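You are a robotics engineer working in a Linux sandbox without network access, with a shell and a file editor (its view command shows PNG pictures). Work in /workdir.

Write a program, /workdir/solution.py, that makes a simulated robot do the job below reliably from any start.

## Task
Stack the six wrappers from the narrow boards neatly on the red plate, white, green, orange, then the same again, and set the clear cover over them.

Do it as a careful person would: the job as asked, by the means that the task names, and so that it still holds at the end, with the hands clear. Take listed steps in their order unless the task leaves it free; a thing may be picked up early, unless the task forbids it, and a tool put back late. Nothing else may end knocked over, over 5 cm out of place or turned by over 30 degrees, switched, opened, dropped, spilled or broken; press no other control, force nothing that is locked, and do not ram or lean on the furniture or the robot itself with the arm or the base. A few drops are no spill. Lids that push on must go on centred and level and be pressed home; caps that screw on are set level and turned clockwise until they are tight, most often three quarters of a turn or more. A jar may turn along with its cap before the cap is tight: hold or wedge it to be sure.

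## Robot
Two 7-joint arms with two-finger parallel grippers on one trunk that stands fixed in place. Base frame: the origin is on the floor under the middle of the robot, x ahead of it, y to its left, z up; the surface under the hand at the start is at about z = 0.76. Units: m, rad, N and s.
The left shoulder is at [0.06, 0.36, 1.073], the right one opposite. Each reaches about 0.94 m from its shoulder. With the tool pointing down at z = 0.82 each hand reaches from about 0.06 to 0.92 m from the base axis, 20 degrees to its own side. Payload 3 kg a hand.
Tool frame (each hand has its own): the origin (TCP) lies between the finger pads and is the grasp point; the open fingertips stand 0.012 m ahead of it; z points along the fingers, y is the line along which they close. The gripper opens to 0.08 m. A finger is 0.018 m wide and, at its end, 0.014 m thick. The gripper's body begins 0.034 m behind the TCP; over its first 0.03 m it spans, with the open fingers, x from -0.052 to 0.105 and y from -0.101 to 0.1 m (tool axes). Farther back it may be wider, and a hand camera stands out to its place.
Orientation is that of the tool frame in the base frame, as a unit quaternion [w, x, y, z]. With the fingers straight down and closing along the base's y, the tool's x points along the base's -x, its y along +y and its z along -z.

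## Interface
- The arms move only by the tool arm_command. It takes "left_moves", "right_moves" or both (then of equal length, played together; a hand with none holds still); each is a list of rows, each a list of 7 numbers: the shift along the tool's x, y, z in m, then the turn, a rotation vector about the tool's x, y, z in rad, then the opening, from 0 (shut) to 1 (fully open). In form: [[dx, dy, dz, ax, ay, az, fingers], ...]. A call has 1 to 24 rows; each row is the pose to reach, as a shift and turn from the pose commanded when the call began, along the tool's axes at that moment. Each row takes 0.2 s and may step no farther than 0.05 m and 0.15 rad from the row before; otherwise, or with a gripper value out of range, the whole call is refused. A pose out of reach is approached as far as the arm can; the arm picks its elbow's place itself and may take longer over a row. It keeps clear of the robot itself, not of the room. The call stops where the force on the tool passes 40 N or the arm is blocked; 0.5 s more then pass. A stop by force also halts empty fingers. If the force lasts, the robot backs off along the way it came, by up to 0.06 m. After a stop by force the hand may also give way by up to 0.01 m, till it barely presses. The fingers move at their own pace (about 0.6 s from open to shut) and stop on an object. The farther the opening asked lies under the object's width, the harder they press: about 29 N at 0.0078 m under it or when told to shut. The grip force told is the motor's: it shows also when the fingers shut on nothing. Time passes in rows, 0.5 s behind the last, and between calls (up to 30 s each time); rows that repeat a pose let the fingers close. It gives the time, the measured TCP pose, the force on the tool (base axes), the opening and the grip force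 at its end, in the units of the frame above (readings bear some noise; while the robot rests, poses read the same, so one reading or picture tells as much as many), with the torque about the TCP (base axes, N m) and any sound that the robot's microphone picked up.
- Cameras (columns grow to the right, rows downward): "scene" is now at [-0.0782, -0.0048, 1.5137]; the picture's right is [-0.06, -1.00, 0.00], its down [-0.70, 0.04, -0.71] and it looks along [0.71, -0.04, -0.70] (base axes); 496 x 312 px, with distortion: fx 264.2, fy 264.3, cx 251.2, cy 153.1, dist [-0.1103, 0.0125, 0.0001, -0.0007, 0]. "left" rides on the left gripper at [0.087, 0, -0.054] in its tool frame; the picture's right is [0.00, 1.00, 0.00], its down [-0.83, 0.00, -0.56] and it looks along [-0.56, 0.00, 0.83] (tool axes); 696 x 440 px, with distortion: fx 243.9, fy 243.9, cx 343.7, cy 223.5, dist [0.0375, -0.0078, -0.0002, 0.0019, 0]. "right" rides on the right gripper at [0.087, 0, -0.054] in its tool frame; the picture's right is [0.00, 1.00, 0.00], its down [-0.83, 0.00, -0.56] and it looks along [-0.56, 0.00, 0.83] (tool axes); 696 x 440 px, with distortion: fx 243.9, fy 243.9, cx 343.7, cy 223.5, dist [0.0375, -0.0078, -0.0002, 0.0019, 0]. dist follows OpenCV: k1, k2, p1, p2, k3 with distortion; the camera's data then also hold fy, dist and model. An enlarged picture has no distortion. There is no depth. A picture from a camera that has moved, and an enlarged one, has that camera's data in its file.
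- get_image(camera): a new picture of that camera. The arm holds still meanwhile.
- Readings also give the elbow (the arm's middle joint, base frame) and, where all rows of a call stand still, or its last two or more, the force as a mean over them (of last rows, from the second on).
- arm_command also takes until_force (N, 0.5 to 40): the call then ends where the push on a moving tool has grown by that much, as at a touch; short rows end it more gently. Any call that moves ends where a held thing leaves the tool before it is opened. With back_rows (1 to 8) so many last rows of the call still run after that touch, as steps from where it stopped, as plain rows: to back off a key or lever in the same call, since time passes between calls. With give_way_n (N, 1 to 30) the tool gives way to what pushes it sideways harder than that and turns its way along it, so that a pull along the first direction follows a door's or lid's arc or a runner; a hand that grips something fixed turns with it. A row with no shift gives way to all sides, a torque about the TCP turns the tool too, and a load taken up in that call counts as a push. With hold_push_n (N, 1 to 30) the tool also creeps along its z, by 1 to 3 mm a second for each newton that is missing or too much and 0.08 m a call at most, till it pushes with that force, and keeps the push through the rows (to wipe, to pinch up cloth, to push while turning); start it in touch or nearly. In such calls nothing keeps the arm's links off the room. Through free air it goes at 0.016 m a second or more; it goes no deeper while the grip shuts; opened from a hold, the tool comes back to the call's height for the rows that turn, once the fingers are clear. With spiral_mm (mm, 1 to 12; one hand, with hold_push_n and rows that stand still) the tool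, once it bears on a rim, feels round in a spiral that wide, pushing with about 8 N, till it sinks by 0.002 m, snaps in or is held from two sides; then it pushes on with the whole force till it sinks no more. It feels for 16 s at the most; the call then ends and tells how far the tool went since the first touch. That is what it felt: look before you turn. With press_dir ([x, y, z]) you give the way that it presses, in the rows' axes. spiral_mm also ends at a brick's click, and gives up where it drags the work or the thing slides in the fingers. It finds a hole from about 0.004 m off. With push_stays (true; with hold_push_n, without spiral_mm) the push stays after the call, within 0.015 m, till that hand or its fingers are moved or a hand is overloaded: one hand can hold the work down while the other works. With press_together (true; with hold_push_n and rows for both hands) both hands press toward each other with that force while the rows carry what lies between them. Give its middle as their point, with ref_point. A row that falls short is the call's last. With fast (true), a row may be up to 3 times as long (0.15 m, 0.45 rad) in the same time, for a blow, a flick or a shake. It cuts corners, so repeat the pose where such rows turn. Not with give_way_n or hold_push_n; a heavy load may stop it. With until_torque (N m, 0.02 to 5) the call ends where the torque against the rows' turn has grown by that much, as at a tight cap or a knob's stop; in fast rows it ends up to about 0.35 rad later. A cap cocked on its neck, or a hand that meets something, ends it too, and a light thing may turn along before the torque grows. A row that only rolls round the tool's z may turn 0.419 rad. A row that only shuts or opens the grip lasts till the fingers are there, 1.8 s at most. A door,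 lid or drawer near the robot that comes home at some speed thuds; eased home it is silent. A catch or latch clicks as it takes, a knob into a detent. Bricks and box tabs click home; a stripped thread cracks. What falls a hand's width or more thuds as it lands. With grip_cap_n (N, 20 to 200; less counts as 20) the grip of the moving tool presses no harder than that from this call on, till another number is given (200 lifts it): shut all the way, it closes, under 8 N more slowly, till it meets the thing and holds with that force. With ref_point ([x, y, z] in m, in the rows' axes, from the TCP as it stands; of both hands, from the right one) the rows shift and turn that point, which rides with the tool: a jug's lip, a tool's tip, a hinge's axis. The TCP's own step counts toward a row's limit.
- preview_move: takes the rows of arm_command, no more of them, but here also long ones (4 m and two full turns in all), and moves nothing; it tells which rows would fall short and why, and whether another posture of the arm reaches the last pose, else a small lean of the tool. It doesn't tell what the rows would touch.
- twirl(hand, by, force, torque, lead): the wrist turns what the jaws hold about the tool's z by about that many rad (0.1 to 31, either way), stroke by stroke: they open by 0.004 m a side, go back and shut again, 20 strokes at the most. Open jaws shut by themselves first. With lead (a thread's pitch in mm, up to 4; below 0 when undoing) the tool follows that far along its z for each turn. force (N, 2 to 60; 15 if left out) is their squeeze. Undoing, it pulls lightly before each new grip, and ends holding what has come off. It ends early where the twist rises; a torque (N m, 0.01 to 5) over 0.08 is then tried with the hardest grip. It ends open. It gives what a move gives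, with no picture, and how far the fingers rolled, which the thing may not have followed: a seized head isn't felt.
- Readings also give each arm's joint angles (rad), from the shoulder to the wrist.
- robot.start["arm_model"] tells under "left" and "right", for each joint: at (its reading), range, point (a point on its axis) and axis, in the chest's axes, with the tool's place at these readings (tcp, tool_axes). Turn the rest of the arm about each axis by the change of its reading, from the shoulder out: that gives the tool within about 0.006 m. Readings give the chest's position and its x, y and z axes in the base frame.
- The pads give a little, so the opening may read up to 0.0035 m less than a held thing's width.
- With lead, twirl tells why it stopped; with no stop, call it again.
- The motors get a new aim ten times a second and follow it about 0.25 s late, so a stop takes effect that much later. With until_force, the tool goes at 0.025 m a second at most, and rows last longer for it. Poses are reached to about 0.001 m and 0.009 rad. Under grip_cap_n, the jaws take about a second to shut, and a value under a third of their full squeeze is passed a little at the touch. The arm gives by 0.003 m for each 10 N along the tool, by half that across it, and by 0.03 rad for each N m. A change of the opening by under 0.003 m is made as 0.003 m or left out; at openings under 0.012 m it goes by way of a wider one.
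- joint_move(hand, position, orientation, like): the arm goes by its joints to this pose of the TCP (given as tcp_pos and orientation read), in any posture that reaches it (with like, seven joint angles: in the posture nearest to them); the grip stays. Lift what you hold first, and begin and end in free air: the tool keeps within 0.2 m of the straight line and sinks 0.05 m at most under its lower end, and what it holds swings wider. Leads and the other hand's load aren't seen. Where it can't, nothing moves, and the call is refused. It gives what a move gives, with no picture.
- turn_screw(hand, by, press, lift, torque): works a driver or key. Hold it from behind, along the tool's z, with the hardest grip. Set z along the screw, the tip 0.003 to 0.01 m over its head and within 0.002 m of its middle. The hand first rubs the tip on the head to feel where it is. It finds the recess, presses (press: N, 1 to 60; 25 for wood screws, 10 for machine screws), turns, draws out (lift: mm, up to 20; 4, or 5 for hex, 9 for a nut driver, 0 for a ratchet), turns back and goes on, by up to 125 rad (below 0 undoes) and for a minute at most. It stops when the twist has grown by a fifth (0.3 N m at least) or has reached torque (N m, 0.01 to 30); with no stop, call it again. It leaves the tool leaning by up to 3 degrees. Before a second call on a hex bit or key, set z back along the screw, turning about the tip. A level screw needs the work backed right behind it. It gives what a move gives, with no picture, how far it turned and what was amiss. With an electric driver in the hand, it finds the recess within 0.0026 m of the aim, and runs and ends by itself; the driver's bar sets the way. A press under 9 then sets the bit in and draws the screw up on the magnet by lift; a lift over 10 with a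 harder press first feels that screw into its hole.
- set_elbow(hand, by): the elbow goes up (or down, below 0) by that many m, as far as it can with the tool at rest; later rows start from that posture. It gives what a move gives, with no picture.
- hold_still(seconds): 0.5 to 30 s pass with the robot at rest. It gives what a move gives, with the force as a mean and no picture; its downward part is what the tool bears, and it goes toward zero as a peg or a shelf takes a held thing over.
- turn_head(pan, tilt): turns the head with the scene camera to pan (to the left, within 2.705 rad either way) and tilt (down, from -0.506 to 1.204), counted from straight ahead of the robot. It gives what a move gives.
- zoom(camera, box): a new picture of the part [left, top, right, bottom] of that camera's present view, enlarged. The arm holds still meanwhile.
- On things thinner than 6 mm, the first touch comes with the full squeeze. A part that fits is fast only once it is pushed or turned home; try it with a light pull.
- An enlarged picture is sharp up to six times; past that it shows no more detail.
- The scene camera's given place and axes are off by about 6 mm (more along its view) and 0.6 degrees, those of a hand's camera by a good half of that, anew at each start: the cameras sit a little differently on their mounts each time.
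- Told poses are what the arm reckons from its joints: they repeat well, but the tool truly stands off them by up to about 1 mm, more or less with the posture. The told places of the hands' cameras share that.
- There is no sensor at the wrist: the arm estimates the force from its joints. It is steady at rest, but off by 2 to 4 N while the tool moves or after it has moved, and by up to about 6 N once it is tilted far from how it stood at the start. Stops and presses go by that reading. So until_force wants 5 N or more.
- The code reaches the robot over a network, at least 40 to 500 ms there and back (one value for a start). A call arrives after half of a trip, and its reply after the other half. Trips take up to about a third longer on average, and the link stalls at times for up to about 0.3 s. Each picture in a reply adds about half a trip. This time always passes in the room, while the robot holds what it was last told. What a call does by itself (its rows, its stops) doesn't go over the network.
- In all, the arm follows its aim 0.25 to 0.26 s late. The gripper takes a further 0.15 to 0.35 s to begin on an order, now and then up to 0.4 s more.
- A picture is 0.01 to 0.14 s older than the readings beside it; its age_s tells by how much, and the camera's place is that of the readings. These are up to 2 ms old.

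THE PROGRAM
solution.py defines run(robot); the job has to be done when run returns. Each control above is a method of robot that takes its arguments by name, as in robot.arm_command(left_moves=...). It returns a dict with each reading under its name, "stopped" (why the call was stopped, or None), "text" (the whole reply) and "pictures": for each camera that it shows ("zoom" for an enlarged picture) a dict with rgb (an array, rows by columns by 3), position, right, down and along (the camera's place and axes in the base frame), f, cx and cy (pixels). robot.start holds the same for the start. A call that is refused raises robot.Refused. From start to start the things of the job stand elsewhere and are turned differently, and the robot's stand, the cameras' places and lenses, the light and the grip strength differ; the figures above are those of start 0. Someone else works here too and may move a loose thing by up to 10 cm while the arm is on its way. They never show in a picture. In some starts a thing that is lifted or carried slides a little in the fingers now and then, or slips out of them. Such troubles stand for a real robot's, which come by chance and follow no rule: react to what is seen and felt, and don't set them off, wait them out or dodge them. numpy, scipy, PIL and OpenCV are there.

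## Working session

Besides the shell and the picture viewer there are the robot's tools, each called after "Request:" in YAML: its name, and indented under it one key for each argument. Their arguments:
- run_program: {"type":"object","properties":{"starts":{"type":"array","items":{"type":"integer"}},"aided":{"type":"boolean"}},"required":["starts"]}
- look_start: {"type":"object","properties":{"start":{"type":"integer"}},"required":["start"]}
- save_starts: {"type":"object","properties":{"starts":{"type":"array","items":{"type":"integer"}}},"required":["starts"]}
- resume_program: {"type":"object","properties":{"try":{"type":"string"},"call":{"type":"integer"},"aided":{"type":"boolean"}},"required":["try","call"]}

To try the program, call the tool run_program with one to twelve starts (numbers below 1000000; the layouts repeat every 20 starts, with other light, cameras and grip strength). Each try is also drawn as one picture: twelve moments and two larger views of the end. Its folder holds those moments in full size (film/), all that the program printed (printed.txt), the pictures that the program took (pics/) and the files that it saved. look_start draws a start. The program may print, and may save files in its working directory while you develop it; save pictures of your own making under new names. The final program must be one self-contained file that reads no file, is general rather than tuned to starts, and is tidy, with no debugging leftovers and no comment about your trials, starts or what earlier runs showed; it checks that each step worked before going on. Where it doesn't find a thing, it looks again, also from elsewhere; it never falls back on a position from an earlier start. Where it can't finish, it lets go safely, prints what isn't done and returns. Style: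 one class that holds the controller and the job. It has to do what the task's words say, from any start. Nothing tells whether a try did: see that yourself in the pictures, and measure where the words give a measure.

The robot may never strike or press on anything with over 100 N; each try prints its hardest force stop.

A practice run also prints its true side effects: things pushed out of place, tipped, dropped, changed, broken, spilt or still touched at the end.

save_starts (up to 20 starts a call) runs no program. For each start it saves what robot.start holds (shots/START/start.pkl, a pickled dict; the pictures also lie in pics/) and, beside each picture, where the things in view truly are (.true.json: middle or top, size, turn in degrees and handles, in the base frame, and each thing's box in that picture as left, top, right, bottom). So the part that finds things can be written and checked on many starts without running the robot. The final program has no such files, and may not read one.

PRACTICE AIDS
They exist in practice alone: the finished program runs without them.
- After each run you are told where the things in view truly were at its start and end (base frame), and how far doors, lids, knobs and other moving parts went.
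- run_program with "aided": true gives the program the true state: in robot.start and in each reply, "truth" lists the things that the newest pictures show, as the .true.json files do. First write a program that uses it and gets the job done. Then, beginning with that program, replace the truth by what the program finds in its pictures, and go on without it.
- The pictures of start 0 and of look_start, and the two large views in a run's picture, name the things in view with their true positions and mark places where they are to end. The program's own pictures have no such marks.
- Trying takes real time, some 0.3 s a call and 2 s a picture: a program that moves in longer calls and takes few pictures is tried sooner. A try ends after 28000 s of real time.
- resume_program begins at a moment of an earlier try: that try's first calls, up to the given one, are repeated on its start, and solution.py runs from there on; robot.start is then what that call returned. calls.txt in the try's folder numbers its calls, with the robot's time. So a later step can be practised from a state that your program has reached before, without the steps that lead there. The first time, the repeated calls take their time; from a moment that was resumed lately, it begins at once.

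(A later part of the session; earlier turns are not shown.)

```bash
cd /workdir && ls && wc -l main.py dev/*.py && cat main.py
```

```text
dev
main.py
pics
runs
shots
solution.py
start0
  667 main.py
   66 dev/aided_full.py
   29 dev/colstat.py
   14 dev/layouts.py
  108 dev/lib.py
   83 dev/lib2.py
   12 dev/mont.py
   15 dev/reach.py
   22 dev/vis_test.py
 1016 total
"""Stack six dough wrappers on the red plate and set the clear cover over them.

A wrapper is taken by the edge that overhangs its board, carried hanging, and
rolled down onto the stack from its far edge. Wrappers cling to each other and
keep a crease, so they are never dragged on the stack or pinched from above.

An arm's pose is [x, y, z, yaw, lean_x, lean_y, opening]: the TCP, the turn
about the vertical, the way and angle by which the fingers lean from straight
down, and the gap between them.
"""
from types import SimpleNamespace

import cv2
import numpy as np
from scipy.optimize import least_squares
from scipy.spatial.transform import Rotation

ORDER = ("white", "green", "orange") * 2

# The things, in metres.
TABLE = 0.76
BOARD_TOP, BOARD_WIDTH = TABLE + 0.02, 0.07
PLATE_FLOOR, PLATE_RIM, PLATE_RADIUS = TABLE + 0.008, TABLE + 0.019, 0.101
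WRAPPER_RADIUS, WRAPPER_THICKNESS = 0.04, 0.0014
COVER_RADIUS, KNOB_RADIUS, KNOB_TOP = 0.057, 0.012, TABLE + 0.056
COVER_RISE = 0.009  # how much higher the cover stands on the plate than on the table

# The robot.
UP = np.array([0.0, 0.0, 1.0])
SIDE = {"left": 1, "right": -1}
SHOULDER = {hand: np.array([0.06, 0.36 * side, 1.073]) for hand, side in SIDE.items()}
CAMERA = np.array([0.087, 0.0, -0.054])
FULL_OPENING, FINGERTIP = 0.08, 0.012

# The way of working.
GRIP_LEAN, GRIP_OPENING = np.radians(32), 0.03
KNOB_LEAN, KNOB_OPENING = np.radians(42), 0.06
CARRY_HEIGHT = TABLE + 0.135
# Fingertip while a wrapper is rolled down: behind its far edge, above its bed, lean in degrees.
ROLL = ((0.0015, 0.077, 32), (0.0085, 0.069, 32), (0.0205, 0.060, 32), (0.0325, 0.051, 31),
        (0.0425, 0.041, 29), (0.0505, 0.030, 27), (0.0575, 0.021, 24), (0.0625, 0.012, 22))


class WrapperJob:
    """Controls both arms and does the job; a step that cannot be done raises RuntimeError."""

    def __init__(self, robot):
        self.robot = robot
        self.reading = robot.start
        self.pose = {hand: np.r_[np.zeros(6), robot.start[hand + "_finger_gap"]] for hand in SIDE}
        self.pose = {hand: self.measured(hand) for hand in SIDE}
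        self.mount = {camera: np.zeros(6) for camera in (*SIDE, "scene")}
        self.wrappers = []
        self.plate = self.knob = self.stack = None
        self.stacked = 0

    # ------------------------------------------------------------------ geometry

    @staticmethod
    def unit(angle):
        return np.stack([np.cos(angle), np.sin(angle), np.zeros_like(angle)], -1)

    @staticmethod
    def at(point, height):
        return np.array([point[0], point[1], height])

    @staticmethod
    def apart(a, b):
        return np.hypot(a[0] - b[0], a[1] - b[1])

    @staticmethod
    def bearing(hand, point):
        return np.arctan2(point[1] - SHOULDER[hand][1], point[0] - SHOULDER[hand][0])

    @staticmethod
    def axes(pose):
        turn = Rotation.from_rotvec([pose[5], -pose[4], 0]) * Rotation.from_rotvec(pose[3] * UP)
        return turn.as_matrix() @ np.diag([-1.0, 1.0, -1.0])

    @staticmethod
    def shifted(pose, shift=0.0, opening=None):
        return np.r_[pose[:3] + shift, pose[3:6], pose[6] if opening is None else opening]

    def leaning(self, point, heading, turn, lean, opening, anchor=(0, 0, 0)):
        """The pose that leans towards heading and has its anchor (tool axes) at the point."""
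        pose = np.r_[point, heading + turn, lean * self.unit(heading)[:2], opening]
        return self.shifted(pose, -self.axes(pose) @ anchor)

    def edge_pose(self, hand, tip, heading, lean, opening):
        """One finger above the other, the inner tip of the lower one at tip."""
        anchor = (0, -SIDE[hand] * opening / 2, FINGERTIP)
        return self.leaning(tip, heading, -SIDE[hand] * np.pi / 2, lean, opening, anchor)

    def knob_pose(self, hand, point, opening, anchor=(0, 0, 0.003)):
        """Fingers side by side, the camera on top; by default the middle of the pads at the point."""
        heading = self.bearing(hand, point)
        return self.leaning(point, heading, -SIDE[hand] * np.pi, KNOB_LEAN, opening, anchor)

    def stretch(self, hand, pose):
        """The distance from shoulder to wrist that the pose needs; the arm spans 0.72 m."""
        along = self.axes(pose)[:, 2]
        span = pose[:3] - 0.207 * along - SHOULDER[hand]
        return np.hypot(span @ along, np.linalg.norm(np.cross(span, along)) - 0.088)

    # -------------------------------------------------------------------- motion

    def measured(self, hand):
        """The measured pose, with the commanded opening."""
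        turn = Rotation.from_quat(np.roll(self.reading[hand + "_orientation"], -1)).as_matrix()
        along = turn[:, 2]
        lean = along[:2] / np.sinc(np.arccos(min(1.0, -along[2])) / np.pi)
        camera_side = Rotation.from_rotvec([-lean[1], lean[0], 0]).apply(turn[:, 0])
        yaw, known = np.arctan2(-camera_side[1], -camera_side[0]), self.pose[hand]
        yaw += 2 * np.pi * np.round((known[3] - yaw) / (2 * np.pi))
        return np.r_[self.reading[hand + "_tcp_pos"], yaw, lean, known[6]]

    def gap(self, hand):
        return self.reading[hand + "_finger_gap"]

    def rows(self, hand, poses):
        start = self.pose[hand]
        back = self.axes(start).T
        return [[*(back @ (pose[:3] - start[:3])).tolist(),
                 *Rotation.from_matrix(back @ self.axes(pose)).as_rotvec().tolist(),
                 float(np.clip(pose[6] / FULL_OPENING, 0, 1))] for pose in poses]

    def move(self, hand, *way, step=0.04, ease=False, **options):
        """Go through the poses; tells whether the last one was reached."""
        poses, last = [], self.pose[hand]
        for pose in way:
            change = pose - last
            turn = abs(change[3]) + np.hypot(*change[4:6])
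            count = max(np.linalg.norm(change[:3]) / step, turn / 0.13, 1)
            share = np.linspace(0, 1, int(np.ceil(count * (1.5 if ease else 1))) + 1)[1:]
            poses += [last + change * s for s in (share ** 2 * (3 - 2 * share) if ease else share)]
            last = pose
        for first in range(0, len(poses), 24):
            part = poses[first:first + 24]
            options[hand + "_moves"] = self.rows(hand, part)
            self.reading = self.robot.arm_command(**options)
            self.pose[hand] = part[-1]
            error = self.measured(hand) - part[-1]
            short = np.linalg.norm(error[:3]) > 0.004 or np.linalg.norm(error[3:6]) > 0.03
            if self.reading["stopped"] or short:
                self.pose[hand] = self.measured(hand)
                return False
        return True

    def set_fingers(self, hand, opening):
        self.move(hand, *[self.shifted(self.pose[hand], opening=opening)] * 4)

    def travel(self, hand, goal):
        """Bring an empty hand to a pose in free air, rising first and sinking last."""
        for _ in range(3):
            here = self.pose[hand]
            height = max(here[2], goal[2], TABLE + 0.11)
            if self.move(hand, self.shifted(here, (height - here[2]) * UP),
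                         self.shifted(goal, (height - goal[2]) * UP), goal, goal):
                return
        raise RuntimeError(f"the {hand} arm does not get to {np.round(goal[:3], 2)}")

    def park(self, hand):
        place = np.array([0.58, 0.58 * SIDE[hand], 1.02])
        goal = self.leaning(place, 0.0, -SIDE[hand] * 1.2, 0.0, FULL_OPENING)
        if np.linalg.norm(self.pose[hand] - goal) > 0.02:
            self.travel(hand, goal)

    def make_room_for(self, hand):
        self.park("left" if hand == "right" else "right")

    # -------------------------------------------------------------------- vision

    def look(self, camera):
        picture = self.robot.get_image(camera=camera)["pictures"][camera]
        return self.view_of(picture, camera)

    def view_of(self, picture, camera):
        """A picture with its colour cast taken out, the fingers blanked and the camera's true place."""
        rgb = cv2.GaussianBlur(picture["rgb"].astype(np.float32) + 4, (0, 0), 0.6)
        level = rgb.mean(2)
        tint = rgb / level[..., None]
        grey = (np.ptp(tint, axis=2) < 0.3) & (level > 40) & (level < 200)
        if grey.any():
            rgb /= np.median(tint[grey], 0)
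        frame = np.stack([picture["right"], picture["down"], picture["along"]], 1)
        mount = self.mount[camera]
        view = SimpleNamespace(picture=picture, rgb=rgb, origin=picture["position"] + frame @ mount[:3],
                               frame=frame @ Rotation.from_rotvec(mount[3:]).as_matrix())
        if camera in SIDE:
            pose, hidden = self.measured(camera), np.zeros(level.shape, np.uint8)
            sections = ((0.015, -0.003, 0.017), (-0.008, -0.003, 0.019), (-0.04, 0.008, 0.036))
            for side in (1, -1):
                rings = [[(x, side * (self.gap(camera) / 2 + y), z) for x in (-0.013, 0.013) for y in span]
                         for z, *span in sections]
                for corners in (rings[0] + rings[1], rings[1] + rings[2]):
                    pixels = self.project(view, pose[:3] + np.array(corners) @ self.axes(pose).T)
                    cv2.fillConvexPoly(hidden, cv2.convexHull(pixels.astype(np.int32)), 1)
            rgb[hidden > 0] = np.nan
        return view

    @staticmethod
    def project(view, points):
        picture, local = view.picture, (points - view.origin) @ view.frame
        k1, k2, p1, p2, k3 = picture["dist"]
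        x, y = (local[..., axis] / np.maximum(local[..., 2], 1e-3) for axis in (0, 1))
        r2 = x * x + y * y
        gain = 1 + r2 * (k1 + r2 * (k2 + r2 * k3))
        column = picture["cx"] + picture["f"] * (x * gain + 2 * p1 * x * y + p2 * (r2 + 2 * x * x))
        row = picture["cy"] + picture["fy"] * (y * gain + 2 * p2 * x * y + p1 * (r2 + 2 * y * y))
        return np.where((r2 < 5)[..., None], np.stack([column, row], -1), -9).astype(np.float32)

    def colours(self, view, points):
        """Log ratios red/green and green/blue, and the brightness, at the points; NaN where unseen."""
        rgb = cv2.remap(view.rgb, self.project(view, points), None, cv2.INTER_LINEAR,
                        borderValue=(np.nan,) * 3)
        return np.stack([np.log(rgb[..., 0] / rgb[..., 1]), np.log(rgb[..., 1] / rgb[..., 2]),
                         rgb.max(-1)], -1)

    @staticmethod
    def likeness(colours, name):
        """Above zero where the colour is the named one, below zero where it is not."""
        red, yellow, bright = np.moveaxis(colours, -1, 0)
        return np.min({
            "white": (0.15 - np.hypot(red, yellow - 0.04), (bright - 125) / 400),
            "green": (-red - 0.12, yellow - 0.3),
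            "orange": (yellow - 0.46, red - 0.05, 0.7 - red),
            "brown": (red - 0.13, 0.55 - red, yellow - 0.1, 0.46 - yellow),
            "red": (red - 0.5, 0.35 - yellow),
            "blue": (-red - yellow - 0.5, (bright - 40) / 100),
        }[name], 0)

    def top_view(self, view, centre, half, cell=0.002):
        """A level grid of points round the centre, and their colours."""
        ticks = np.arange(-half, half, cell)
        points = centre + np.stack(np.broadcast_arrays(ticks[:, None], ticks, 0.0), -1)
        return points, self.colours(view, points)

    def spots(self, view, name, centre, half, inner, outer, least):
        """Places, best first, that have the colour between the inner radii and lack it between the outer."""
        cell = 0.002 if half < 0.3 else 0.003
        points, colours = self.top_view(view, centre, half + outer[1], cell)
        votes = np.nan_to_num(np.sign(self.likeness(colours, name))).astype(np.float32)
        reach = int(outer[1] / cell)
        radius = cell * np.hypot(*np.mgrid[-reach:reach + 1, -reach:reach + 1])
        rings = [(radius >= low) & (radius <= high) for low, high in (inner, outer)]
        score = cv2.filter2D(votes, -1, (rings[0] / rings[0].sum() - rings[1] / rings[1].sum()) / 2)
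        found = []
        while score.max() > least and len(found) < 8:
            found.append(points[np.unravel_index(score.argmax(), score.shape)])
            score[np.linalg.norm(points - found[-1], axis=-1) < outer[1]] = 0
        return found

    def outline(self, view, centre, radii, margin, angles=np.radians(np.arange(0, 360, 4))):
        """Where rays about the centre first leave the region with a margin above zero; and the colours beyond."""
        rays = self.unit(angles)
        colours = self.colours(view, centre + radii[:, None] * rays[:, None])
        values = margin(colours)
        first = (~(values > 0)).argmax(1)
        beyond = colours[np.arange(len(rays)), np.minimum(first + 6, len(radii) - 1)]
        keep = np.flatnonzero((first > 0) & np.isfinite(beyond[:, 0]))
        last_in, first_out = values[keep, first[keep] - 1], values[keep, first[keep]]
        reach = radii[first[keep]] + (radii[1] - radii[0]) * first_out / (last_in - first_out)
        good = np.isfinite(reach)
        return (centre + reach[:, None] * rays[keep])[good], beyond[keep][good]

    @staticmethod
    def fit_round(points, centre, radius, least, slack=0.01, squarish=False):
        """The circle or rounded square near the given one that at least so many points lie on, or None."""
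        def misfit(x):
            dx, dy = (points[:, :2] - x[:2]).T
            angle = 4 * np.arctan2(dy, dx)
            bulge = x[3] * np.cos(angle) + x[4] * np.sin(angle) if squarish else 0
            return np.r_[np.hypot(dx, dy) - x[2] - bulge, (x[2] - radius) * 0.001 / slack]

        if len(points) < least:
            return None
        x = np.r_[centre[:2], radius, np.zeros(2 * squarish)]
        tolerance = 0.003 if squarish else 0.0015
        for scale in (3 * tolerance, tolerance / 2):
            x = least_squares(misfit, x, loss="cauchy", f_scale=scale, x_scale=0.001).x
        support = np.sum(abs(misfit(x)[:-1]) < tolerance)
        if support < least or abs(x[2] / radius - 1) > 0.25:
            return None
        return SimpleNamespace(centre=np.r_[x[:2], centre[2]], radius=x[2], support=support)

    def wrapper_outline(self, view, colour, centre, **where):
        radii = np.arange(0.015, 0.062, 0.0005)
        return self.outline(view, centre, radii, lambda seen: self.likeness(seen, colour), **where)

    def find_wrappers(self, view, colour, near, half):
        """The wrappers of that colour that lie on a board, with the way into the board and their overhang."""
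        found, near = [], self.at(near, BOARD_TOP + WRAPPER_THICKNESS / 2)
        for spot in self.spots(view, colour, near, half, (0, 0.034), (0.046, 0.054), 0.4):
            points, beyond = self.wrapper_outline(view, colour, spot)
            wrapper = self.fit_round(points[self.likeness(beyond, "brown") > 0], spot, WRAPPER_RADIUS, 28)
< truncated lines 314-399 >
... the hand's camera sits on its mount, from several views of the same wrappers."""
        marks = sorted(self.wrappers, key=lambda wrapper: -SIDE[hand] * wrapper.centre[1])[:3]
        middle = np.mean([mark.centre for mark in marks], 0)
        heading, sights = self.bearing(hand, middle), []
        self.make_room_for(hand)
        # Turn and lean of the hand, and how far the camera stands behind and above the wrappers.
        for turn, lean, behind, above in ((0.3, 0.0, 0.07, 0.16), (-0.7, 0.0, 0.09, 0.26),
                                          (-1.6, 0.5, 0.08, 0.18), (-2.7, 0.5, 0.04, 0.22)):
            turn *= SIDE[hand]
            eye = middle - behind * self.unit(heading + turn) + above * UP
            self.travel(hand, self.leaning(eye, heading, turn, lean, FULL_OPENING, CAMERA))
            view = self.look(hand)
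            for index, mark in enumerate(marks):
                for seen in self.find_wrappers(view, mark.colour, mark.centre, 0.02):
                    sights.append((index, view.origin, view.frame, (seen.centre - view.origin) @ view.frame))

        def misfit(x):
            turn, errors = Rotation.from_rotvec(x[3:6]).as_matrix(), [x[:3] / 0.004, x[3:6] / 0.006]
            for index, origin, frame, ray in sights:
                origin, ray = origin + frame @ x[:3], frame @ turn @ ray
                hit = origin + ray * (middle[2] - origin[2]) / ray[2]
                errors.append((hit[:2] - x[6 + 2 * index:8 + 2 * index]) / 0.0005)
            return np.concatenate(errors)

        start = np.r_[np.zeros(6), np.ravel([mark.centre[:2] for mark in marks])]
        fit = least_squares(misfit, start, loss="soft_l1", f_scale=2.0, x_scale=0.001)
        if len(sights) < 7 or np.percentile(abs(fit.fun[6:]), 85) > 3:
            return False
        self.mount[hand] += fit.x[:6]
        return True

    # ------------------------------------------------------------------ wrappers

    def bed(self):
        """The middle of the surface that the next wrapper is to lie on."""
        return self.at(self.plate if self.stack is None else self.stack,
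                       PLATE_FLOOR + self.stacked * WRAPPER_THICKNESS)

    def grip_pose(self, hand, wrapper, heading, under, height):
        """The open hand with its lower fingertip so far under the wrapper's edge."""
        tip = wrapper.centre + (under - wrapper.radius) * self.unit(heading)
        return self.edge_pose(hand, self.at(tip, height), heading, GRIP_LEAN, GRIP_OPENING)

    def roll_poses(self, hand, bed, heading):
        return [self.edge_pose(hand, bed + (WRAPPER_RADIUS - behind) * self.unit(heading) + above * UP,
                               heading, np.radians(lean), 0.0) for behind, above, lean in ROLL]

    def plan_grip(self, wrapper):
        """The cost, hand and heading of the best grip: both places in reach, free table under the hand."""
        options, bed = [], self.bed()
        obstacles = [(self.plate, 0.115)] + [(self.knob, COVER_RADIUS)] * (self.knob is not None)
        for hand in SIDE:
            at_plate = self.stretch(hand, self.roll_poses(hand, bed, self.bearing(hand, bed))[0])
            for slant in (0.0, 0.2, -0.2, 0.35, -0.35):
                heading = wrapper.heading + slant
                at_board = self.stretch(hand, self.grip_pose(hand, wrapper, heading, 0.0, BOARD_TOP))
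                room = min(self.apart(wrapper.centre - behind * self.unit(heading), place) - radius
                           for behind in (0.11, 0.15) for place, radius in obstacles)
                cost = (max(at_board, at_plate, 0.62) + 0.05 * abs(slant) + 0.02 * at_board
                        + 3 * max(0.04 - room, 0))
                options.append((cost, hand, heading))
        return min(options)

    def hover_over(self, colour):
        """Bring the best hand over a wrapper of that colour until it sees it where it expects it."""
        for _ in range(6):
            choices = [wrapper for wrapper in self.wrappers if wrapper.colour == colour]
            if not choices:
                break
            known = min(choices, key=self.plan_grip)
            _, hand, heading = self.plan_grip(known)
            self.make_room_for(hand)
            self.travel(hand, self.grip_pose(hand, known, heading, -0.006, TABLE + 0.11))
            view = self.look(hand)
            found = self.find_wrappers(view, colour, known.centre, 0.13)
            if not found:
                self.survey()
                continue
            seen = min(found, key=lambda wrapper: self.apart(wrapper.centre, known.centre))
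            self.wrappers = [seen if wrapper is known else wrapper for wrapper in self.wrappers]
            _, best, new_heading = self.plan_grip(seen)
            if best == hand and self.apart(seen.centre, known.centre) < 0.02 and abs(new_heading - heading) < 0.25:
                return seen, hand, new_heading
        raise RuntimeError(f"no {colour} wrapper is to be seen on the boards")

    def holds_wrapper(self, hand):
        return self.pose[hand][6] == 0 and self.gap(hand) > WRAPPER_THICKNESS / 2

    def take_wrapper(self, colour):
        """Slip a finger under the overhang, raise the edge, pinch it and peel the wrapper off."""
        for _ in range(4):
            wrapper, hand, heading = self.hover_over(colour)
            inward, low = self.unit(heading), BOARD_TOP - 0.0095
            depth = min(0.006, wrapper.overhang - 0.005)
            beside, under = (self.grip_pose(hand, wrapper, heading, way, low) for way in (-0.006, depth))
            raised = self.shifted(under, 0.001 * inward + 0.008 * UP)
            if not (self.move(hand, self.shifted(beside, 0.03 * UP), step=0.025)
                    and self.move(hand, beside, beside, under, raised, step=0.005, until_force=12)):
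                self.move(hand, self.shifted(self.pose[hand], 0.005 * (UP - 2 * inward)))
                self.survey()
                continue
            self.move(hand, *[self.shifted(raised, -0.004 * share * inward, GRIP_OPENING * (1 - share))
                              for share in (0.25, 0.5, 0.75, 1, 1, 1, 1)])
            shut = self.pose[hand]
            if self.holds_wrapper(hand):
                way = ((0.006, 0.025), (0.02, 0.06), (0.025, CARRY_HEIGHT - BOARD_TOP))
                self.move(hand, *[self.shifted(shut, on * inward + up * UP) for on, up in way], step=0.015)
            if self.holds_wrapper(hand):
                self.wrappers = [other for other in self.wrappers if other is not wrapper]
                return hand, wrapper
            self.set_fingers(hand, GRIP_OPENING)
        raise RuntimeError(f"the {colour} wrapper does not stay in the fingers")

    def find_bed(self, hand):
        """Carry the wrapper over the plate and look for the place to lay it."""
        for height in (0.0, 0.0, 0.05, 0.0, 0.12, 0.0, 0.0):
            bed = self.bed()
            over = self.roll_poses(hand, bed, self.bearing(hand, bed))[0]
            over = self.shifted(over, (CARRY_HEIGHT + height - over[2]) * UP - 0.02 * self.unit(self.bearing(hand, bed)))
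            self.move(hand, over, ease=True)
            if not self.holds_wrapper(hand):
                return None
            view = self.look(hand)
            plate = self.find_plate(view, self.plate, 0.15)
            if plate is None:
                continue
            self.note_plate(plate)
            stack = self.find_stack(view, self.stack) if self.stacked else plate
            if stack is not None:
                self.stack = stack
                if self.apart(stack, bed) < 0.025 and not height:
                    return self.bed()
        raise RuntimeError("the place for the next wrapper is not to be seen")

    def lay_wrapper(self, hand, wrapper):
        """Roll the wrapper down; while it is off the middle, peel it up again and aim anew."""
        aim = np.zeros(3)
        for tolerance in (0.0025, 0.003, 0.004, 0.005, 0.008):
            bed = self.find_bed(hand)
            if bed is None:
                return False
            heading = self.bearing(hand, bed)
            way = self.roll_poses(hand, bed + aim, heading)
            rolled = self.move(hand, way[0], way[0], step=0.015) and self.move(hand, *way[1:], step=0.008)
            if not self.holds_wrapper(hand):
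                return False
            view, top = self.look(hand), bed + WRAPPER_THICKNESS / 2 * UP
            points, _ = self.wrapper_outline(view, wrapper.colour, top,
                                             angles=heading + np.radians(np.arange(-70, 71, 2)))
            lying = self.fit_round(points, top, wrapper.radius, 25, slack=1e-5)
            self.debug("held", view, lying, bed, heading, aim)
            if rolled and lying is not None:
                if self.apart(lying.centre, bed) < tolerance:
                    self.release_wrapper(hand, heading)
                    return True
                aim = aim + self.at(bed - lying.centre, 0.0)
            height = self.pose[hand][2]
            self.move(hand, *[pose for pose in way[::-1] if pose[2] > height], self.shifted(way[0], 0.02 * UP),
                      step=0.008)
        raise RuntimeError(f"the {wrapper.colour} wrapper does not come to lie on the middle of the stack")

    def release_wrapper(self, hand, heading):
        """Open and draw the lower finger out from under the edge."""
        pose, onward = self.shifted(self.pose[hand], opening=0.02), self.unit(heading)
        way = ((0, 0), (0, 0), (0, 0), (-0.004, 0.003), (-0.008, 0.01), (-0.008, 0.04), (0.03, 0.1))
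        self.move(hand, *[self.shifted(pose, on * onward + up * UP) for on, up in way])

    def check_stack(self, hand, wrapper):
        """The wrapper just laid must lie round and open on the middle of the stack."""
        top = self.bed() + WRAPPER_THICKNESS / 2 * UP
        for _ in range(3):
            view = self.look(hand)
            points, _ = self.wrapper_outline(view, wrapper.colour, top)
            lying = self.fit_round(points, top, wrapper.radius, 60)
            self.debug("laid", view, lying, top)
            if lying is not None and self.apart(lying.centre, top) < 0.012:
                self.stacked += 1
                return
            self.move(hand, self.shifted(self.pose[hand], 0.03 * UP))
        raise RuntimeError(f"the {wrapper.colour} wrapper does not lie neatly on the stack")

    def stack_wrapper(self, colour):
        hand, wrapper = self.take_wrapper(colour)
        if not self.lay_wrapper(hand, wrapper):
            raise RuntimeError(f"the {colour} wrapper slipped out of the fingers")
        self.check_stack(hand, wrapper)

    # --------------------------------------------------------------------- cover

    def debug(self, *what):
        pass

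    def hover_over_knob(self, hand):
        """Bring the camera straight over the knob and measure it; False if it is not there."""
        for above in (0.17, 0.135, 0.135, 0.135):
            self.travel(hand, self.knob_pose(hand, self.knob + above * UP, KNOB_OPENING, CAMERA))
            view = self.look(hand)
            spot = self.find_knob(view, self.knob, 0.14)
            if spot is None:
                return False
            knob = self.measure_knob(view, self.at(spot, self.knob[2]))
            self.debug("knob", view, spot, knob)
            steady = knob is not None and self.apart(knob, self.knob) < 0.006
            self.knob = knob if steady else spot
            if steady and above < 0.15:
                return True
        return False

    def holds_cover(self, hand):
        return self.pose[hand][6] == 0 and abs(self.gap(hand) - 2 * KNOB_RADIUS) < 0.005

    def cover_hand(self):
        places = (self.knob, self.at(self.stack, KNOB_TOP))
        return min(SIDE, key=lambda hand: max(self.stretch(hand, self.knob_pose(hand, place, 0.0))
                                              for place in places))

    def take_cover(self, hand):
        grip = self.knob_pose(hand, self.knob - 0.008 * UP, KNOB_OPENING)
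        if not (self.move(hand, self.shifted(grip, 0.025 * UP), step=0.02)
                and self.move(hand, grip, step=0.005, until_force=12)):
            return False
        self.set_fingers(hand, 0.0)
        if self.holds_cover(hand):
            self.move(hand, self.knob_pose(hand, self.at(self.knob, KNOB_TOP + 0.035), 0.0), step=0.015)
        return self.holds_cover(hand)

    def set_cover(self, hand):
        for _ in range(3):
            goal = self.stack
            self.move(hand, self.knob_pose(hand, self.at(goal, KNOB_TOP + 0.035), 0.0), ease=True)
            if not self.holds_cover(hand):
                return
            view = self.look(hand)
            self.note_plate(self.find_plate(view, self.plate, 0.15))
            self.debug("cover over", view, self.plate)
            if self.apart(self.stack, goal) < 0.002:
                break
        seat = self.knob_pose(hand, self.at(self.stack, KNOB_TOP + COVER_RISE - 0.008), 0.0)
        self.move(hand, self.shifted(seat, 0.02 * UP), step=0.015)
        self.move(hand, self.shifted(seat, -0.006 * UP), step=0.003, until_force=6)
        self.knob = self.at(self.stack, KNOB_TOP + COVER_RISE)

    def cover_stack(self):
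        """Take the cover and set it down, until it is seen to stand over the stack."""
        for _ in range(7):
            if self.knob is None:
                break
            hand = self.cover_hand()
            self.make_room_for(hand)
            if not self.hover_over_knob(hand):
                self.survey()
                continue
            if self.apart(self.knob, self.stack) < 0.006:
                return
            if hand == self.cover_hand() and self.take_cover(hand):
                self.set_cover(hand)
            self.set_fingers(hand, KNOB_OPENING)
        raise RuntimeError("the cover does not come to stand over the stack")

    # ----------------------------------------------------------------------- job

    def work(self):
        self.survey()
        for hand in SIDE:
            for _ in range(3):
                if not self.wrappers or self.calibrate(hand):
                    break
                self.survey()
        for colour in ORDER:
            self.stack_wrapper(colour)
        hand = min(SIDE, key=lambda hand: self.apart(self.pose[hand], self.stack))
        stack = self.find_stack(self.look(hand), self.stack)
        self.stack = self.stack if stack is None else stack
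        self.cover_stack()

    def run(self):
        try:
            self.work()
            print("Done: six wrappers are stacked on the plate under the cover.")
        except (RuntimeError, self.robot.Refused) as trouble:
            print(f"Not done: {trouble}. {self.stacked} of {len(ORDER)} wrappers are stacked.")
        for hand in SIDE:
            self.park(hand)


def run(robot):
    WrapperJob(robot).run()
```

```bash
cd /workdir && sed -n 305,405p main.py
```

```text
            heading, offset = np.unravel_index(far_edge.argmax(), far_edge.shape)
            wrapper.colour, wrapper.heading = colour, headings[heading]
            wrapper.overhang = wrapper.radius + offsets[offset + 4] - BOARD_WIDTH
            found.append(wrapper)
        return found

    def find_plate(self, view, near, half):
        radii = np.arange(0.14, 0.07, -0.0005)
        for centre in self.spots(view, "red", self.at(near, PLATE_RIM), half, (0.06, 0.09), (0.112, 0.13), 0.3):
            for _ in range(2):
                points, _ = self.outline(view, centre, radii, lambda seen: -self.likeness(seen, "red"))
                plate = self.fit_round(points, centre, PLATE_RADIUS, 25, slack=0.001, squarish=True)
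                if plate is None:
                    break
                centre = plate.centre
            else:
                return centre
        return None

    def find_stack(self, view, near):
        centre = self.at(near, PLATE_FLOOR + self.stacked * WRAPPER_THICKNESS / 2)
        radii = np.arange(0.015, 0.07, 0.0005)
        points, _ = self.outline(view, centre, radii, lambda seen: -self.likeness(seen, "red"))
        stack = self.fit_round(points, centre, WRAPPER_RADIUS + 0.001, 35)
        return stack and stack.centre

    def find_knob(self, view, near, half):
        found = self.spots(view, "blue", self.at(near, KNOB_TOP - 0.008), half, (0, 0.008), (0.028, 0.036), 0.5)
        return self.at(found[0], KNOB_TOP) if found else None

    def measure_knob(self, view, near):
        """The middle of the knob's top, seen from straight above; its size tells its height."""
        points, _ = self.outline(view, near, np.arange(0.001, 0.025, 0.0003),
                                 lambda seen: self.likeness(seen, "blue"))
        top = self.fit_round(points, near, KNOB_RADIUS, 45)
        return top and view.origin + (top.centre - view.origin) * KNOB_RADIUS / top.radius

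    def vantage_views(self):
        """Views of the work area from ever more places."""
        for hand in SIDE:
            self.park(hand)
        yield from (self.look(camera) for camera in ("scene", *SIDE))
        for ahead, turn in ((0.5, 0.0), (0.65, -1.0), (0.42, -0.5)):
            for hand, across in (("left", 0.15), ("right", -0.2), ("right", -0.5)):
                self.make_room_for(hand)
                place = np.array([ahead, across, 1.05])
                self.travel(hand, self.leaning(place, 0.0, turn * SIDE[hand], 0.0, FULL_OPENING))
                yield self.look(hand)

    def survey(self):
        """Find the plate, the cover and the wrappers that are still to be stacked."""
        middle, wanted = np.array([0.65, -0.2, TABLE]), ORDER[self.stacked:]
        self.wrappers, plate, knob = [], None, None
        for view in self.vantage_views():
            plate = self.find_plate(view, middle, 0.5) if plate is None else plate
            knob = self.find_knob(view, middle, 0.6) if knob is None else knob
            for colour in set(wanted):
                self.wrappers += [new for new in self.find_wrappers(view, colour, middle, 0.7)
                                  if all(self.apart(new.centre, old.centre) > 0.05 for old in self.wrappers)]
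            seen = [wrapper.colour for wrapper in self.wrappers]
            if plate is not None and knob is not None and all(seen.count(c) >= wanted.count(c) for c in wanted):
                break
        if plate is None:
            raise RuntimeError("the red plate is not to be seen")
        self.note_plate(plate)
        self.knob = knob

    def note_plate(self, plate):
        """Keep the plate's place up to date; the stack goes where the plate goes."""
        if plate is None:
            return
        if self.stack is not None and self.apart(plate, self.plate) > 0.008:
            self.stack = self.stack + plate - self.plate
        self.plate = plate

    def calibrate(self, hand):
        """Find how the hand's camera sits on its mount, from several views of the same wrappers."""
        marks = sorted(self.wrappers, key=lambda wrapper: -SIDE[hand] * wrapper.centre[1])[:3]
        middle = np.mean([mark.centre for mark in marks], 0)
        heading, sights = self.bearing(hand, middle), []
        self.make_room_for(hand)
        # Turn and lean of the hand, and how far the camera stands behind and above the wrappers.
        for turn, lean, behind, above in ((0.3, 0.0, 0.07, 0.16), (-0.7, 0.0, 0.09, 0.26),
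                                          (-1.6, 0.5, 0.08, 0.18), (-2.7, 0.5, 0.04, 0.22)):
            turn *= SIDE[hand]
            eye = middle - behind * self.unit(heading + turn) + above * UP
            self.travel(hand, self.leaning(eye, heading, turn, lean, FULL_OPENING, CAMERA))
            view = self.look(hand)
            for index, mark in enumerate(marks):
                for seen in self.find_wrappers(view, mark.colour, mark.centre, 0.02):
                    sights.append((index, view.origin, view.frame, (seen.centre - view.origin) @ view.frame))

        def misfit(x):
            turn, errors = Rotation.from_rotvec(x[3:6]).as_matrix(), [x[:3] / 0.004, x[3:6] / 0.006]
            for index, origin, frame, ray in sights:
                origin, ray = origin + frame @ x[:3], frame @ turn @ ray
                hit = origin + ray * (middle[2] - origin[2]) / ray[2]
                errors.append((hit[:2] - x[6 + 2 * index:8 + 2 * index]) / 0.0005)
            return np.concatenate(errors)

        start = np.r_[np.zeros(6), np.ravel([mark.centre[:2] for mark in marks])]
```

```bash
cd /workdir && cat dev/vis_test.py dev/layouts.py dev/mont.py; cat dev/lib2.py; ls runs; cat shots/0/*scene*.true.json 2>/dev/null | head -50; ls shots/0 shots/0/*
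```

```text
import sys,time; sys.path[:0]=['/workdir','/workdir/dev']
from main import *; from layouts import *
np.set_printoptions(precision=1,suppress=True,linewidth=170)
class R: pass
mid=np.array([0.65,-0.2,0.76]); E={}; miss=[]; t0=time.time()
for s in range(20):
    r=R(); r.start=pickle.load(open(f'/workdir/shots/{s}/start.pkl','rb')); J=WrapperJob(r); W,P,C=layout(s); line=f'{s}:'
    for cam,pic in r.start['pictures'].items():
        v=J.view_of(pic,cam); k='s' if cam=='scene' else 'h'; n=0
        for col in ORDER[:3]:
            for w in J.find_wrappers(v,col,mid,0.7):
                t=min(W,key=lambda t:J.apart(t[1],w.centre))
                if t[0]!=col or J.apart(t[1],w.centre)>0.03: print('FALSE',s,cam,col,w.centre*1000); continue
                n+=1; E.setdefault('w'+k,[]).append([*(1000*(w.centre-t[1])[:2]),1000*w.radius,np.degrees(w.heading-np.arctan2(t[2][1],t[2][0])),1000*w.overhang,w.support])
        p=J.find_plate(v,mid,0.5); kn=J.find_knob(v,mid,0.6)
        if p is not None: E.setdefault('p'+k,[]).append(1000*(p-P)[:2])
        if kn is not None: E.setdefault('k'+k,[]).append(1000*(kn-C)[:2])
        line+=f' {cam[0]}{n}'+'-P'[p is not None]+'-K'[kn is not None]
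    print(line,end=' | ' if s%4<3 else '\n')
for k,v in E.items():
    v=np.array(v); print(k,len(v),'mean',v.mean(0),'sd',v.std(0),'min',v.min(0),'max',v.max(0))
print((time.time()-t0)/60)
import json,pickle,numpy as np
def layout(s):
    T={}
    for c in ['scene','left','right']:
        for t in json.load(open(f'/workdir/shots/{s}/pics/000_{c}.true.json'))['things']:
            T[(t['name'],tuple(t['centre']))]=t
    W=[(k[0].split()[0],np.array(k[1])) for k in T if 'wrapper' in k[0]]
    W.sort(key=lambda w:-w[1][1])
    out=[]
    for g in (W[:3],W[3:]):
        u=g[2][1]-g[0][1]; u[2]=0; u/=np.linalg.norm(u); d=np.array([-u[1],u[0],0])
        out+=[(n,p,d) for n,p in g]
    get=lambda n:[np.array(k[1]) for k in T if k[0]==n][0]
    return out,get('red plate'),get('clear cover')
import sys,glob
from PIL import Image, ImageDraw
out=sys.argv[1]; cols=int(sys.argv[2]); w=int(sys.argv[3]); fs=[]
for a in sys.argv[4:]: fs+=sorted(glob.glob(a))
ims=[Image.open(f).convert('RGB') for f in fs]
h=max(int(i.height*w/i.width) for i in ims)
W=Image.new('RGB',(cols*w,h*((len(ims)+cols-1)//cols)))
for k,(i,f) in enumerate(zip(ims,fs)):
    i=i.resize((w,int(i.height*w/i.width)),Image.LANCZOS); d=ImageDraw.Draw(i); t=f.split('/')[-1][:-4]
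    d.rectangle([0,0,6*len(t)+4,12],fill=0); d.text((2,0),t,fill=(255,255,0))
    W.paste(i,(w*(k%cols),h*(k//cols)))
W.save(out)
import numpy as np, cv2, pickle
from scipy.spatial.transform import Rotation as Rot
from lib import project, q2m, m2q, Rz, Rv, DOWN, CAM, Z
SH={'left':np.array([0.06,0.36,1.073]),'right':np.array([0.06,-0.36,1.073])}
SIDE={'left':1,'right':-1}
def unit(a): return np.array([np.cos(a),np.sin(a),0.])
def yaw_of(v): return np.arctan2(v[1],v[0])
def axes(q): return Rv([q[5],-q[4],0])@Rz(q[3])@DOWN
def stretch(h,q):
    R=axes(q); f=q[:3]-0.207*R[:,2]-SH[h]; ax=f@R[:,2]; rad=np.linalg.norm(f-ax*R[:,2])
    return np.hypot(ax,rad-0.088)
def tip_pose(h,tip,a,th,w,w_geom=None):
    q=np.r_[0,0,0,a-SIDE[h]*np.pi/2,th*np.cos(a),th*np.sin(a),w]
    R=axes(q); up=R[:,1]*np.sign(R[2,1])
    q[:3]=tip+up*(w if w_geom is None else w_geom)/2-R[:,2]*0.012
    return q
def shift(q,v,w=None):
    q=q.copy(); q[:3]+=v
    if w is not None: q[6]=w
    return q
class C2:
    def __init__(s,robot):
        s.r=robot; s.last=robot.start; s.truth=robot.start.get('truth'); s.n=0; s.q={}
        for h in SH: s.q[h]=s.meas(h)
    def meas(s,h):
        R=q2m(s.last[h+'_orientation']); z=R[:,2]; n=np.hypot(z[0],z[1])
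        lean=z[:2]/max(n,1e-9)*np.arctan2(n,-z[2]); M=Rv([-lean[1],lean[0],0])@R@DOWN.T
        yaw=np.arctan2(M[1,0],M[0,0]); mid=s.q[h][3] if h in s.q else -SIDE[h]*1.2
        yaw=mid+(yaw-mid+np.pi)%(2*np.pi)-np.pi
        w=s.q[h][6] if h in s.q else (s.last[h+'_finger_gap'] if s.last[h+'_finger_force']<5 else 0)
        return np.r_[s.last[h+'_tcp_pos'],yaw,lean,min(w,0.08)]
    def take(s,r):
        if 'left_tcp_pos' in r: s.last=r
        if r.get('truth'): s.truth=r['truth']
        return r
    def rows(s,h,Q):
        q0=s.q[h]; R0=axes(q0)
        return [[*map(float,R0.T@(q[:3]-q0[:3])),*map(float,Rot.from_matrix(R0.T@axes(q)).as_rotvec()),float(np.clip(q[6]/0.08,0,1))] for q in Q]
    def play(s,h,Q,**kw):
        for i in range(0,len(Q),24):
            part=Q[i:i+24]
            r=s.take(s.r.arm_command(**{h+'_moves':s.rows(h,part)},**kw))
            s.q[h]=part[-1].copy()
            m=s.meas(h); e=np.linalg.norm(m[:3]-s.q[h][:3]); ea=np.linalg.norm(m[3:6]-s.q[h][3:6])
            if r['stopped'] or e>0.003 or ea>0.02:
                print('!!',h,r['stopped'],'err',m-s.q[h],s.last[h+'_joint angles'],[l for l in r['text'].split('\n') if ':' not in l or len(l)>90]); s.q[h]=m
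                if r['stopped']: return r
            for l in r['text'].split('\n'):
                if 'leant' in l or 'sound' in l or 'heard' in l: print('!!',l)
        return r
    def line(s,a,b,step=0.04,turn=0.12,ease=False):
        n=max(np.linalg.norm(b[:3]-a[:3])/step,(abs(b[3]-a[3])+np.linalg.norm(b[4:6]-a[4:6]))/turn)
        n=max(1,int(np.ceil(n*(1.5 if ease else 1)))); t=np.arange(1,n+1)/n
        if ease: t=t*t*(3-2*t)
        return [a+(b-a)*k for k in t]
    def go(s,h,*way,step=0.04,turn=0.12,ease=False,**kw):
        Q=[]; a=s.q[h]
        for b in way: Q+=s.line(a,b,step,turn,ease); a=b
        return s.play(h,Q,**kw)
    def img(s,c,name=None):
        r=s.take(s.r.get_image(camera=c)); p=r['pictures'][c]
        if name:
            s.n+=1; cv2.imwrite(f'v{s.n:02d}_{name}.png',p['rgb'][:,:,::-1].copy())
            pickle.dump(dict(pic={k:v for k,v in p.items() if k!='rgb'},truth=r.get('truth'),read={k:v for k,v in r.items() if k not in('pictures','truth','text')}),open(f'v{s.n:02d}_{name}.pkl','wb'))
        return p
    def things(s,name): return [t for t in s.truth if t['name']==name]
    def near(s,name,p): 
        T=s.things(name); return min(T,key=lambda t:np.linalg.norm(np.array(t['centre'])-p)) if T else None
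def observer(c,h,target,a,dist=0.25,z=0.85,th=0.72):
    """camera (under the tool) looks along yaw a at target"""
    q=np.r_[0,0,0,a,th*np.cos(a),th*np.sin(a),0.08]
    q[:3]=np.array([target[0],target[1],z])-dist*unit(a)-axes(q)@CAM
    c.go(h,shift(q,0.15*Z),q); c.obs=c.img(h)
def snap(c,h,P,name,half=0.08):
    pic=c.obs; u=project(pic,P)[0]; r=half*pic['f']/np.linalg.norm(np.array(P)-pic['position'])
    z=c.take(c.r.zoom(camera=h,box=[int(b) for b in [u[0]-r,u[1]-r*0.63,u[0]+r,u[1]+r*0.63]]))['pictures']['zoom']
    c.n+=1; cv2.imwrite(f'v{c.n:02d}_{name}.png',z['rgb'][::-1,::-1,::-1].copy())
def stack(c,P,e,tag=''):
    s=tag
    for t in sorted([t for t in c.truth if 'wrapper' in t['name'] and np.linalg.norm(np.array(t['centre'])[:2]-P[:2])<0.1],key=lambda t:t['centre'][2]):
        r=np.array(t['centre'])-P; oc=np.array(t['own_corners'])-P; far=np.sort(oc@e)[2:].mean()
        s+=' | %s al %.1f sd %.1f far %.1f top %.3f'%(t['name'][0],1000*r@e,1000*r@np.cross(Z,e),1000*far,t['top_z'])
    print(s)
002_start0
003_start0
004_start0
005_start0
006_start0
007_start0
008_start13
008_start14
008_start19
009_start0
010_start0
011_start0
shots/0/start.pkl

shots/0:
pics
start.pkl

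shots/0/pics:
000_left.json
000_left.png
000_left.true.json
000_right.json
000_right.png
000_right.true.json
000_scene.json
000_scene.png
000_scene.true.json
```

```bash
cd /workdir && sed -n 284,310p main.py; python -c "
import json; d=json.load(open('shots/0/pics/000_scene.true.json')); print(d.keys()); [print(t) for t in d['things'][:3]]; print([t['name'] for t in d['things']])"; ls runs/008_start13 | head -20; cat runs/008_start13/calls.txt | head -5; nproc
```

```text
        return SimpleNamespace(centre=np.r_[x[:2], centre[2]], radius=x[2], support=support)

    def wrapper_outline(self, view, colour, centre, **where):
        radii = np.arange(0.015, 0.062, 0.0005)
        return self.outline(view, centre, radii, lambda seen: self.likeness(seen, colour), **where)

    def find_wrappers(self, view, colour, near, half):
        """The wrappers of that colour that lie on a board, with the way into the board and their overhang."""
        found, near = [], self.at(near, BOARD_TOP + WRAPPER_THICKNESS / 2)
        for spot in self.spots(view, colour, near, half, (0, 0.034), (0.046, 0.054), 0.4):
            points, beyond = self.wrapper_outline(view, colour, spot)
            wrapper = self.fit_round(points[self.likeness(beyond, "brown") > 0], spot, WRAPPER_RADIUS, 28)
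            if wrapper is None or abs(wrapper.radius - WRAPPER_RADIUS) > 0.005:
                continue
            points, colours = self.top_view(view, wrapper.centre, 0.16)
            wood = points[self.likeness(colours, "brown") > 0] - wrapper.centre
            headings = np.radians(np.arange(-70, 71))
            offsets = np.arange(0.015, 0.08, 0.001)
            depths = np.sort(self.unit(headings) @ wood.T, axis=1)
            counts = np.array([np.searchsorted(depth, offsets) for depth in depths])
            far_edge = 2 * counts[:, 4:-4] - counts[:, :-8] - counts[:, 8:]
            heading, offset = np.unravel_index(far_edge.argmax(), far_edge.shape)
            wrapper.colour, wrapper.heading = colour, headings[heading]
            wrapper.overhang = wrapper.radius + offsets[offset + 4] - BOARD_WIDTH
            found.append(wrapper)
        return found

dict_keys(['time_s', 'things'])
{'name': 'white wrapper', 'centre': [0.553, 0.208, 0.78], 'corners': [[0.522, 0.234, 0.781], [0.533, 0.173, 0.78], [0.588, 0.189, 0.781], [0.572, 0.243, 0.781]], 'top_z': 0.781, 'own_corners': [[0.588, 0.189, 0.781], [0.572, 0.243, 0.781], [0.518, 0.227, 0.78], [0.533, 0.173, 0.78]], 'lies_open': 1.0, 'box': [171, 169, 194, 186]}
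{'name': 'white wrapper', 'centre': [0.578, -0.499, 0.78], 'corners': [[0.542, -0.517, 0.779], [0.603, -0.532, 0.781], [0.609, -0.475, 0.781], [0.554, -0.468, 0.78]], 'top_z': 0.781, 'own_corners': [[0.603, -0.532, 0.781], [0.609, -0.475, 0.781], [0.554, -0.468, 0.78], [0.546, -0.523, 0.78]], 'lies_open': 1.0, 'box': [357, 157, 378, 173]}
{'name': 'green wrapper', 'centre': [0.582, 0.108, 0.78], 'corners': [[0.546, 0.127, 0.78], [0.563, 0.073, 0.78], [0.618, 0.088, 0.781], [0.601, 0.142, 0.781]], 'top_z': 0.781, 'own_corners': [[0.618, 0.088, 0.781], [0.601, 0.142, 0.781], [0.546, 0.127, 0.78], [0.563, 0.073, 0.78]], 'lies_open': 1.0, 'box': [200, 162, 221, 179]}
['white wrapper', 'white wrapper', 'green wrapper', 'green wrapper', 'orange wrapper', 'orange wrapper', 'clear cover', 'red plate', 'narrow board', 'narrow board']
calls.txt
film
film.png
log.txt
pics
printed.txt
solution.py
v01_scene.pkl
v01_scene.png
v02_0_hover.pkl
v02_0_hover.png
v03_0_over.pkl
v03_0_over.png
v04_0_held.pkl
v04_0_held.png
v05_0_laid.pkl
v05_0_laid.png
v06_1_hover.pkl
v06_1_hover.png
v07_1_over.pkl
1 3.8 s arm_command
2 7.5 s arm_command
3 7.6 s get_image
4 11.6 s arm_command
5 11.6 s get_image
2
```

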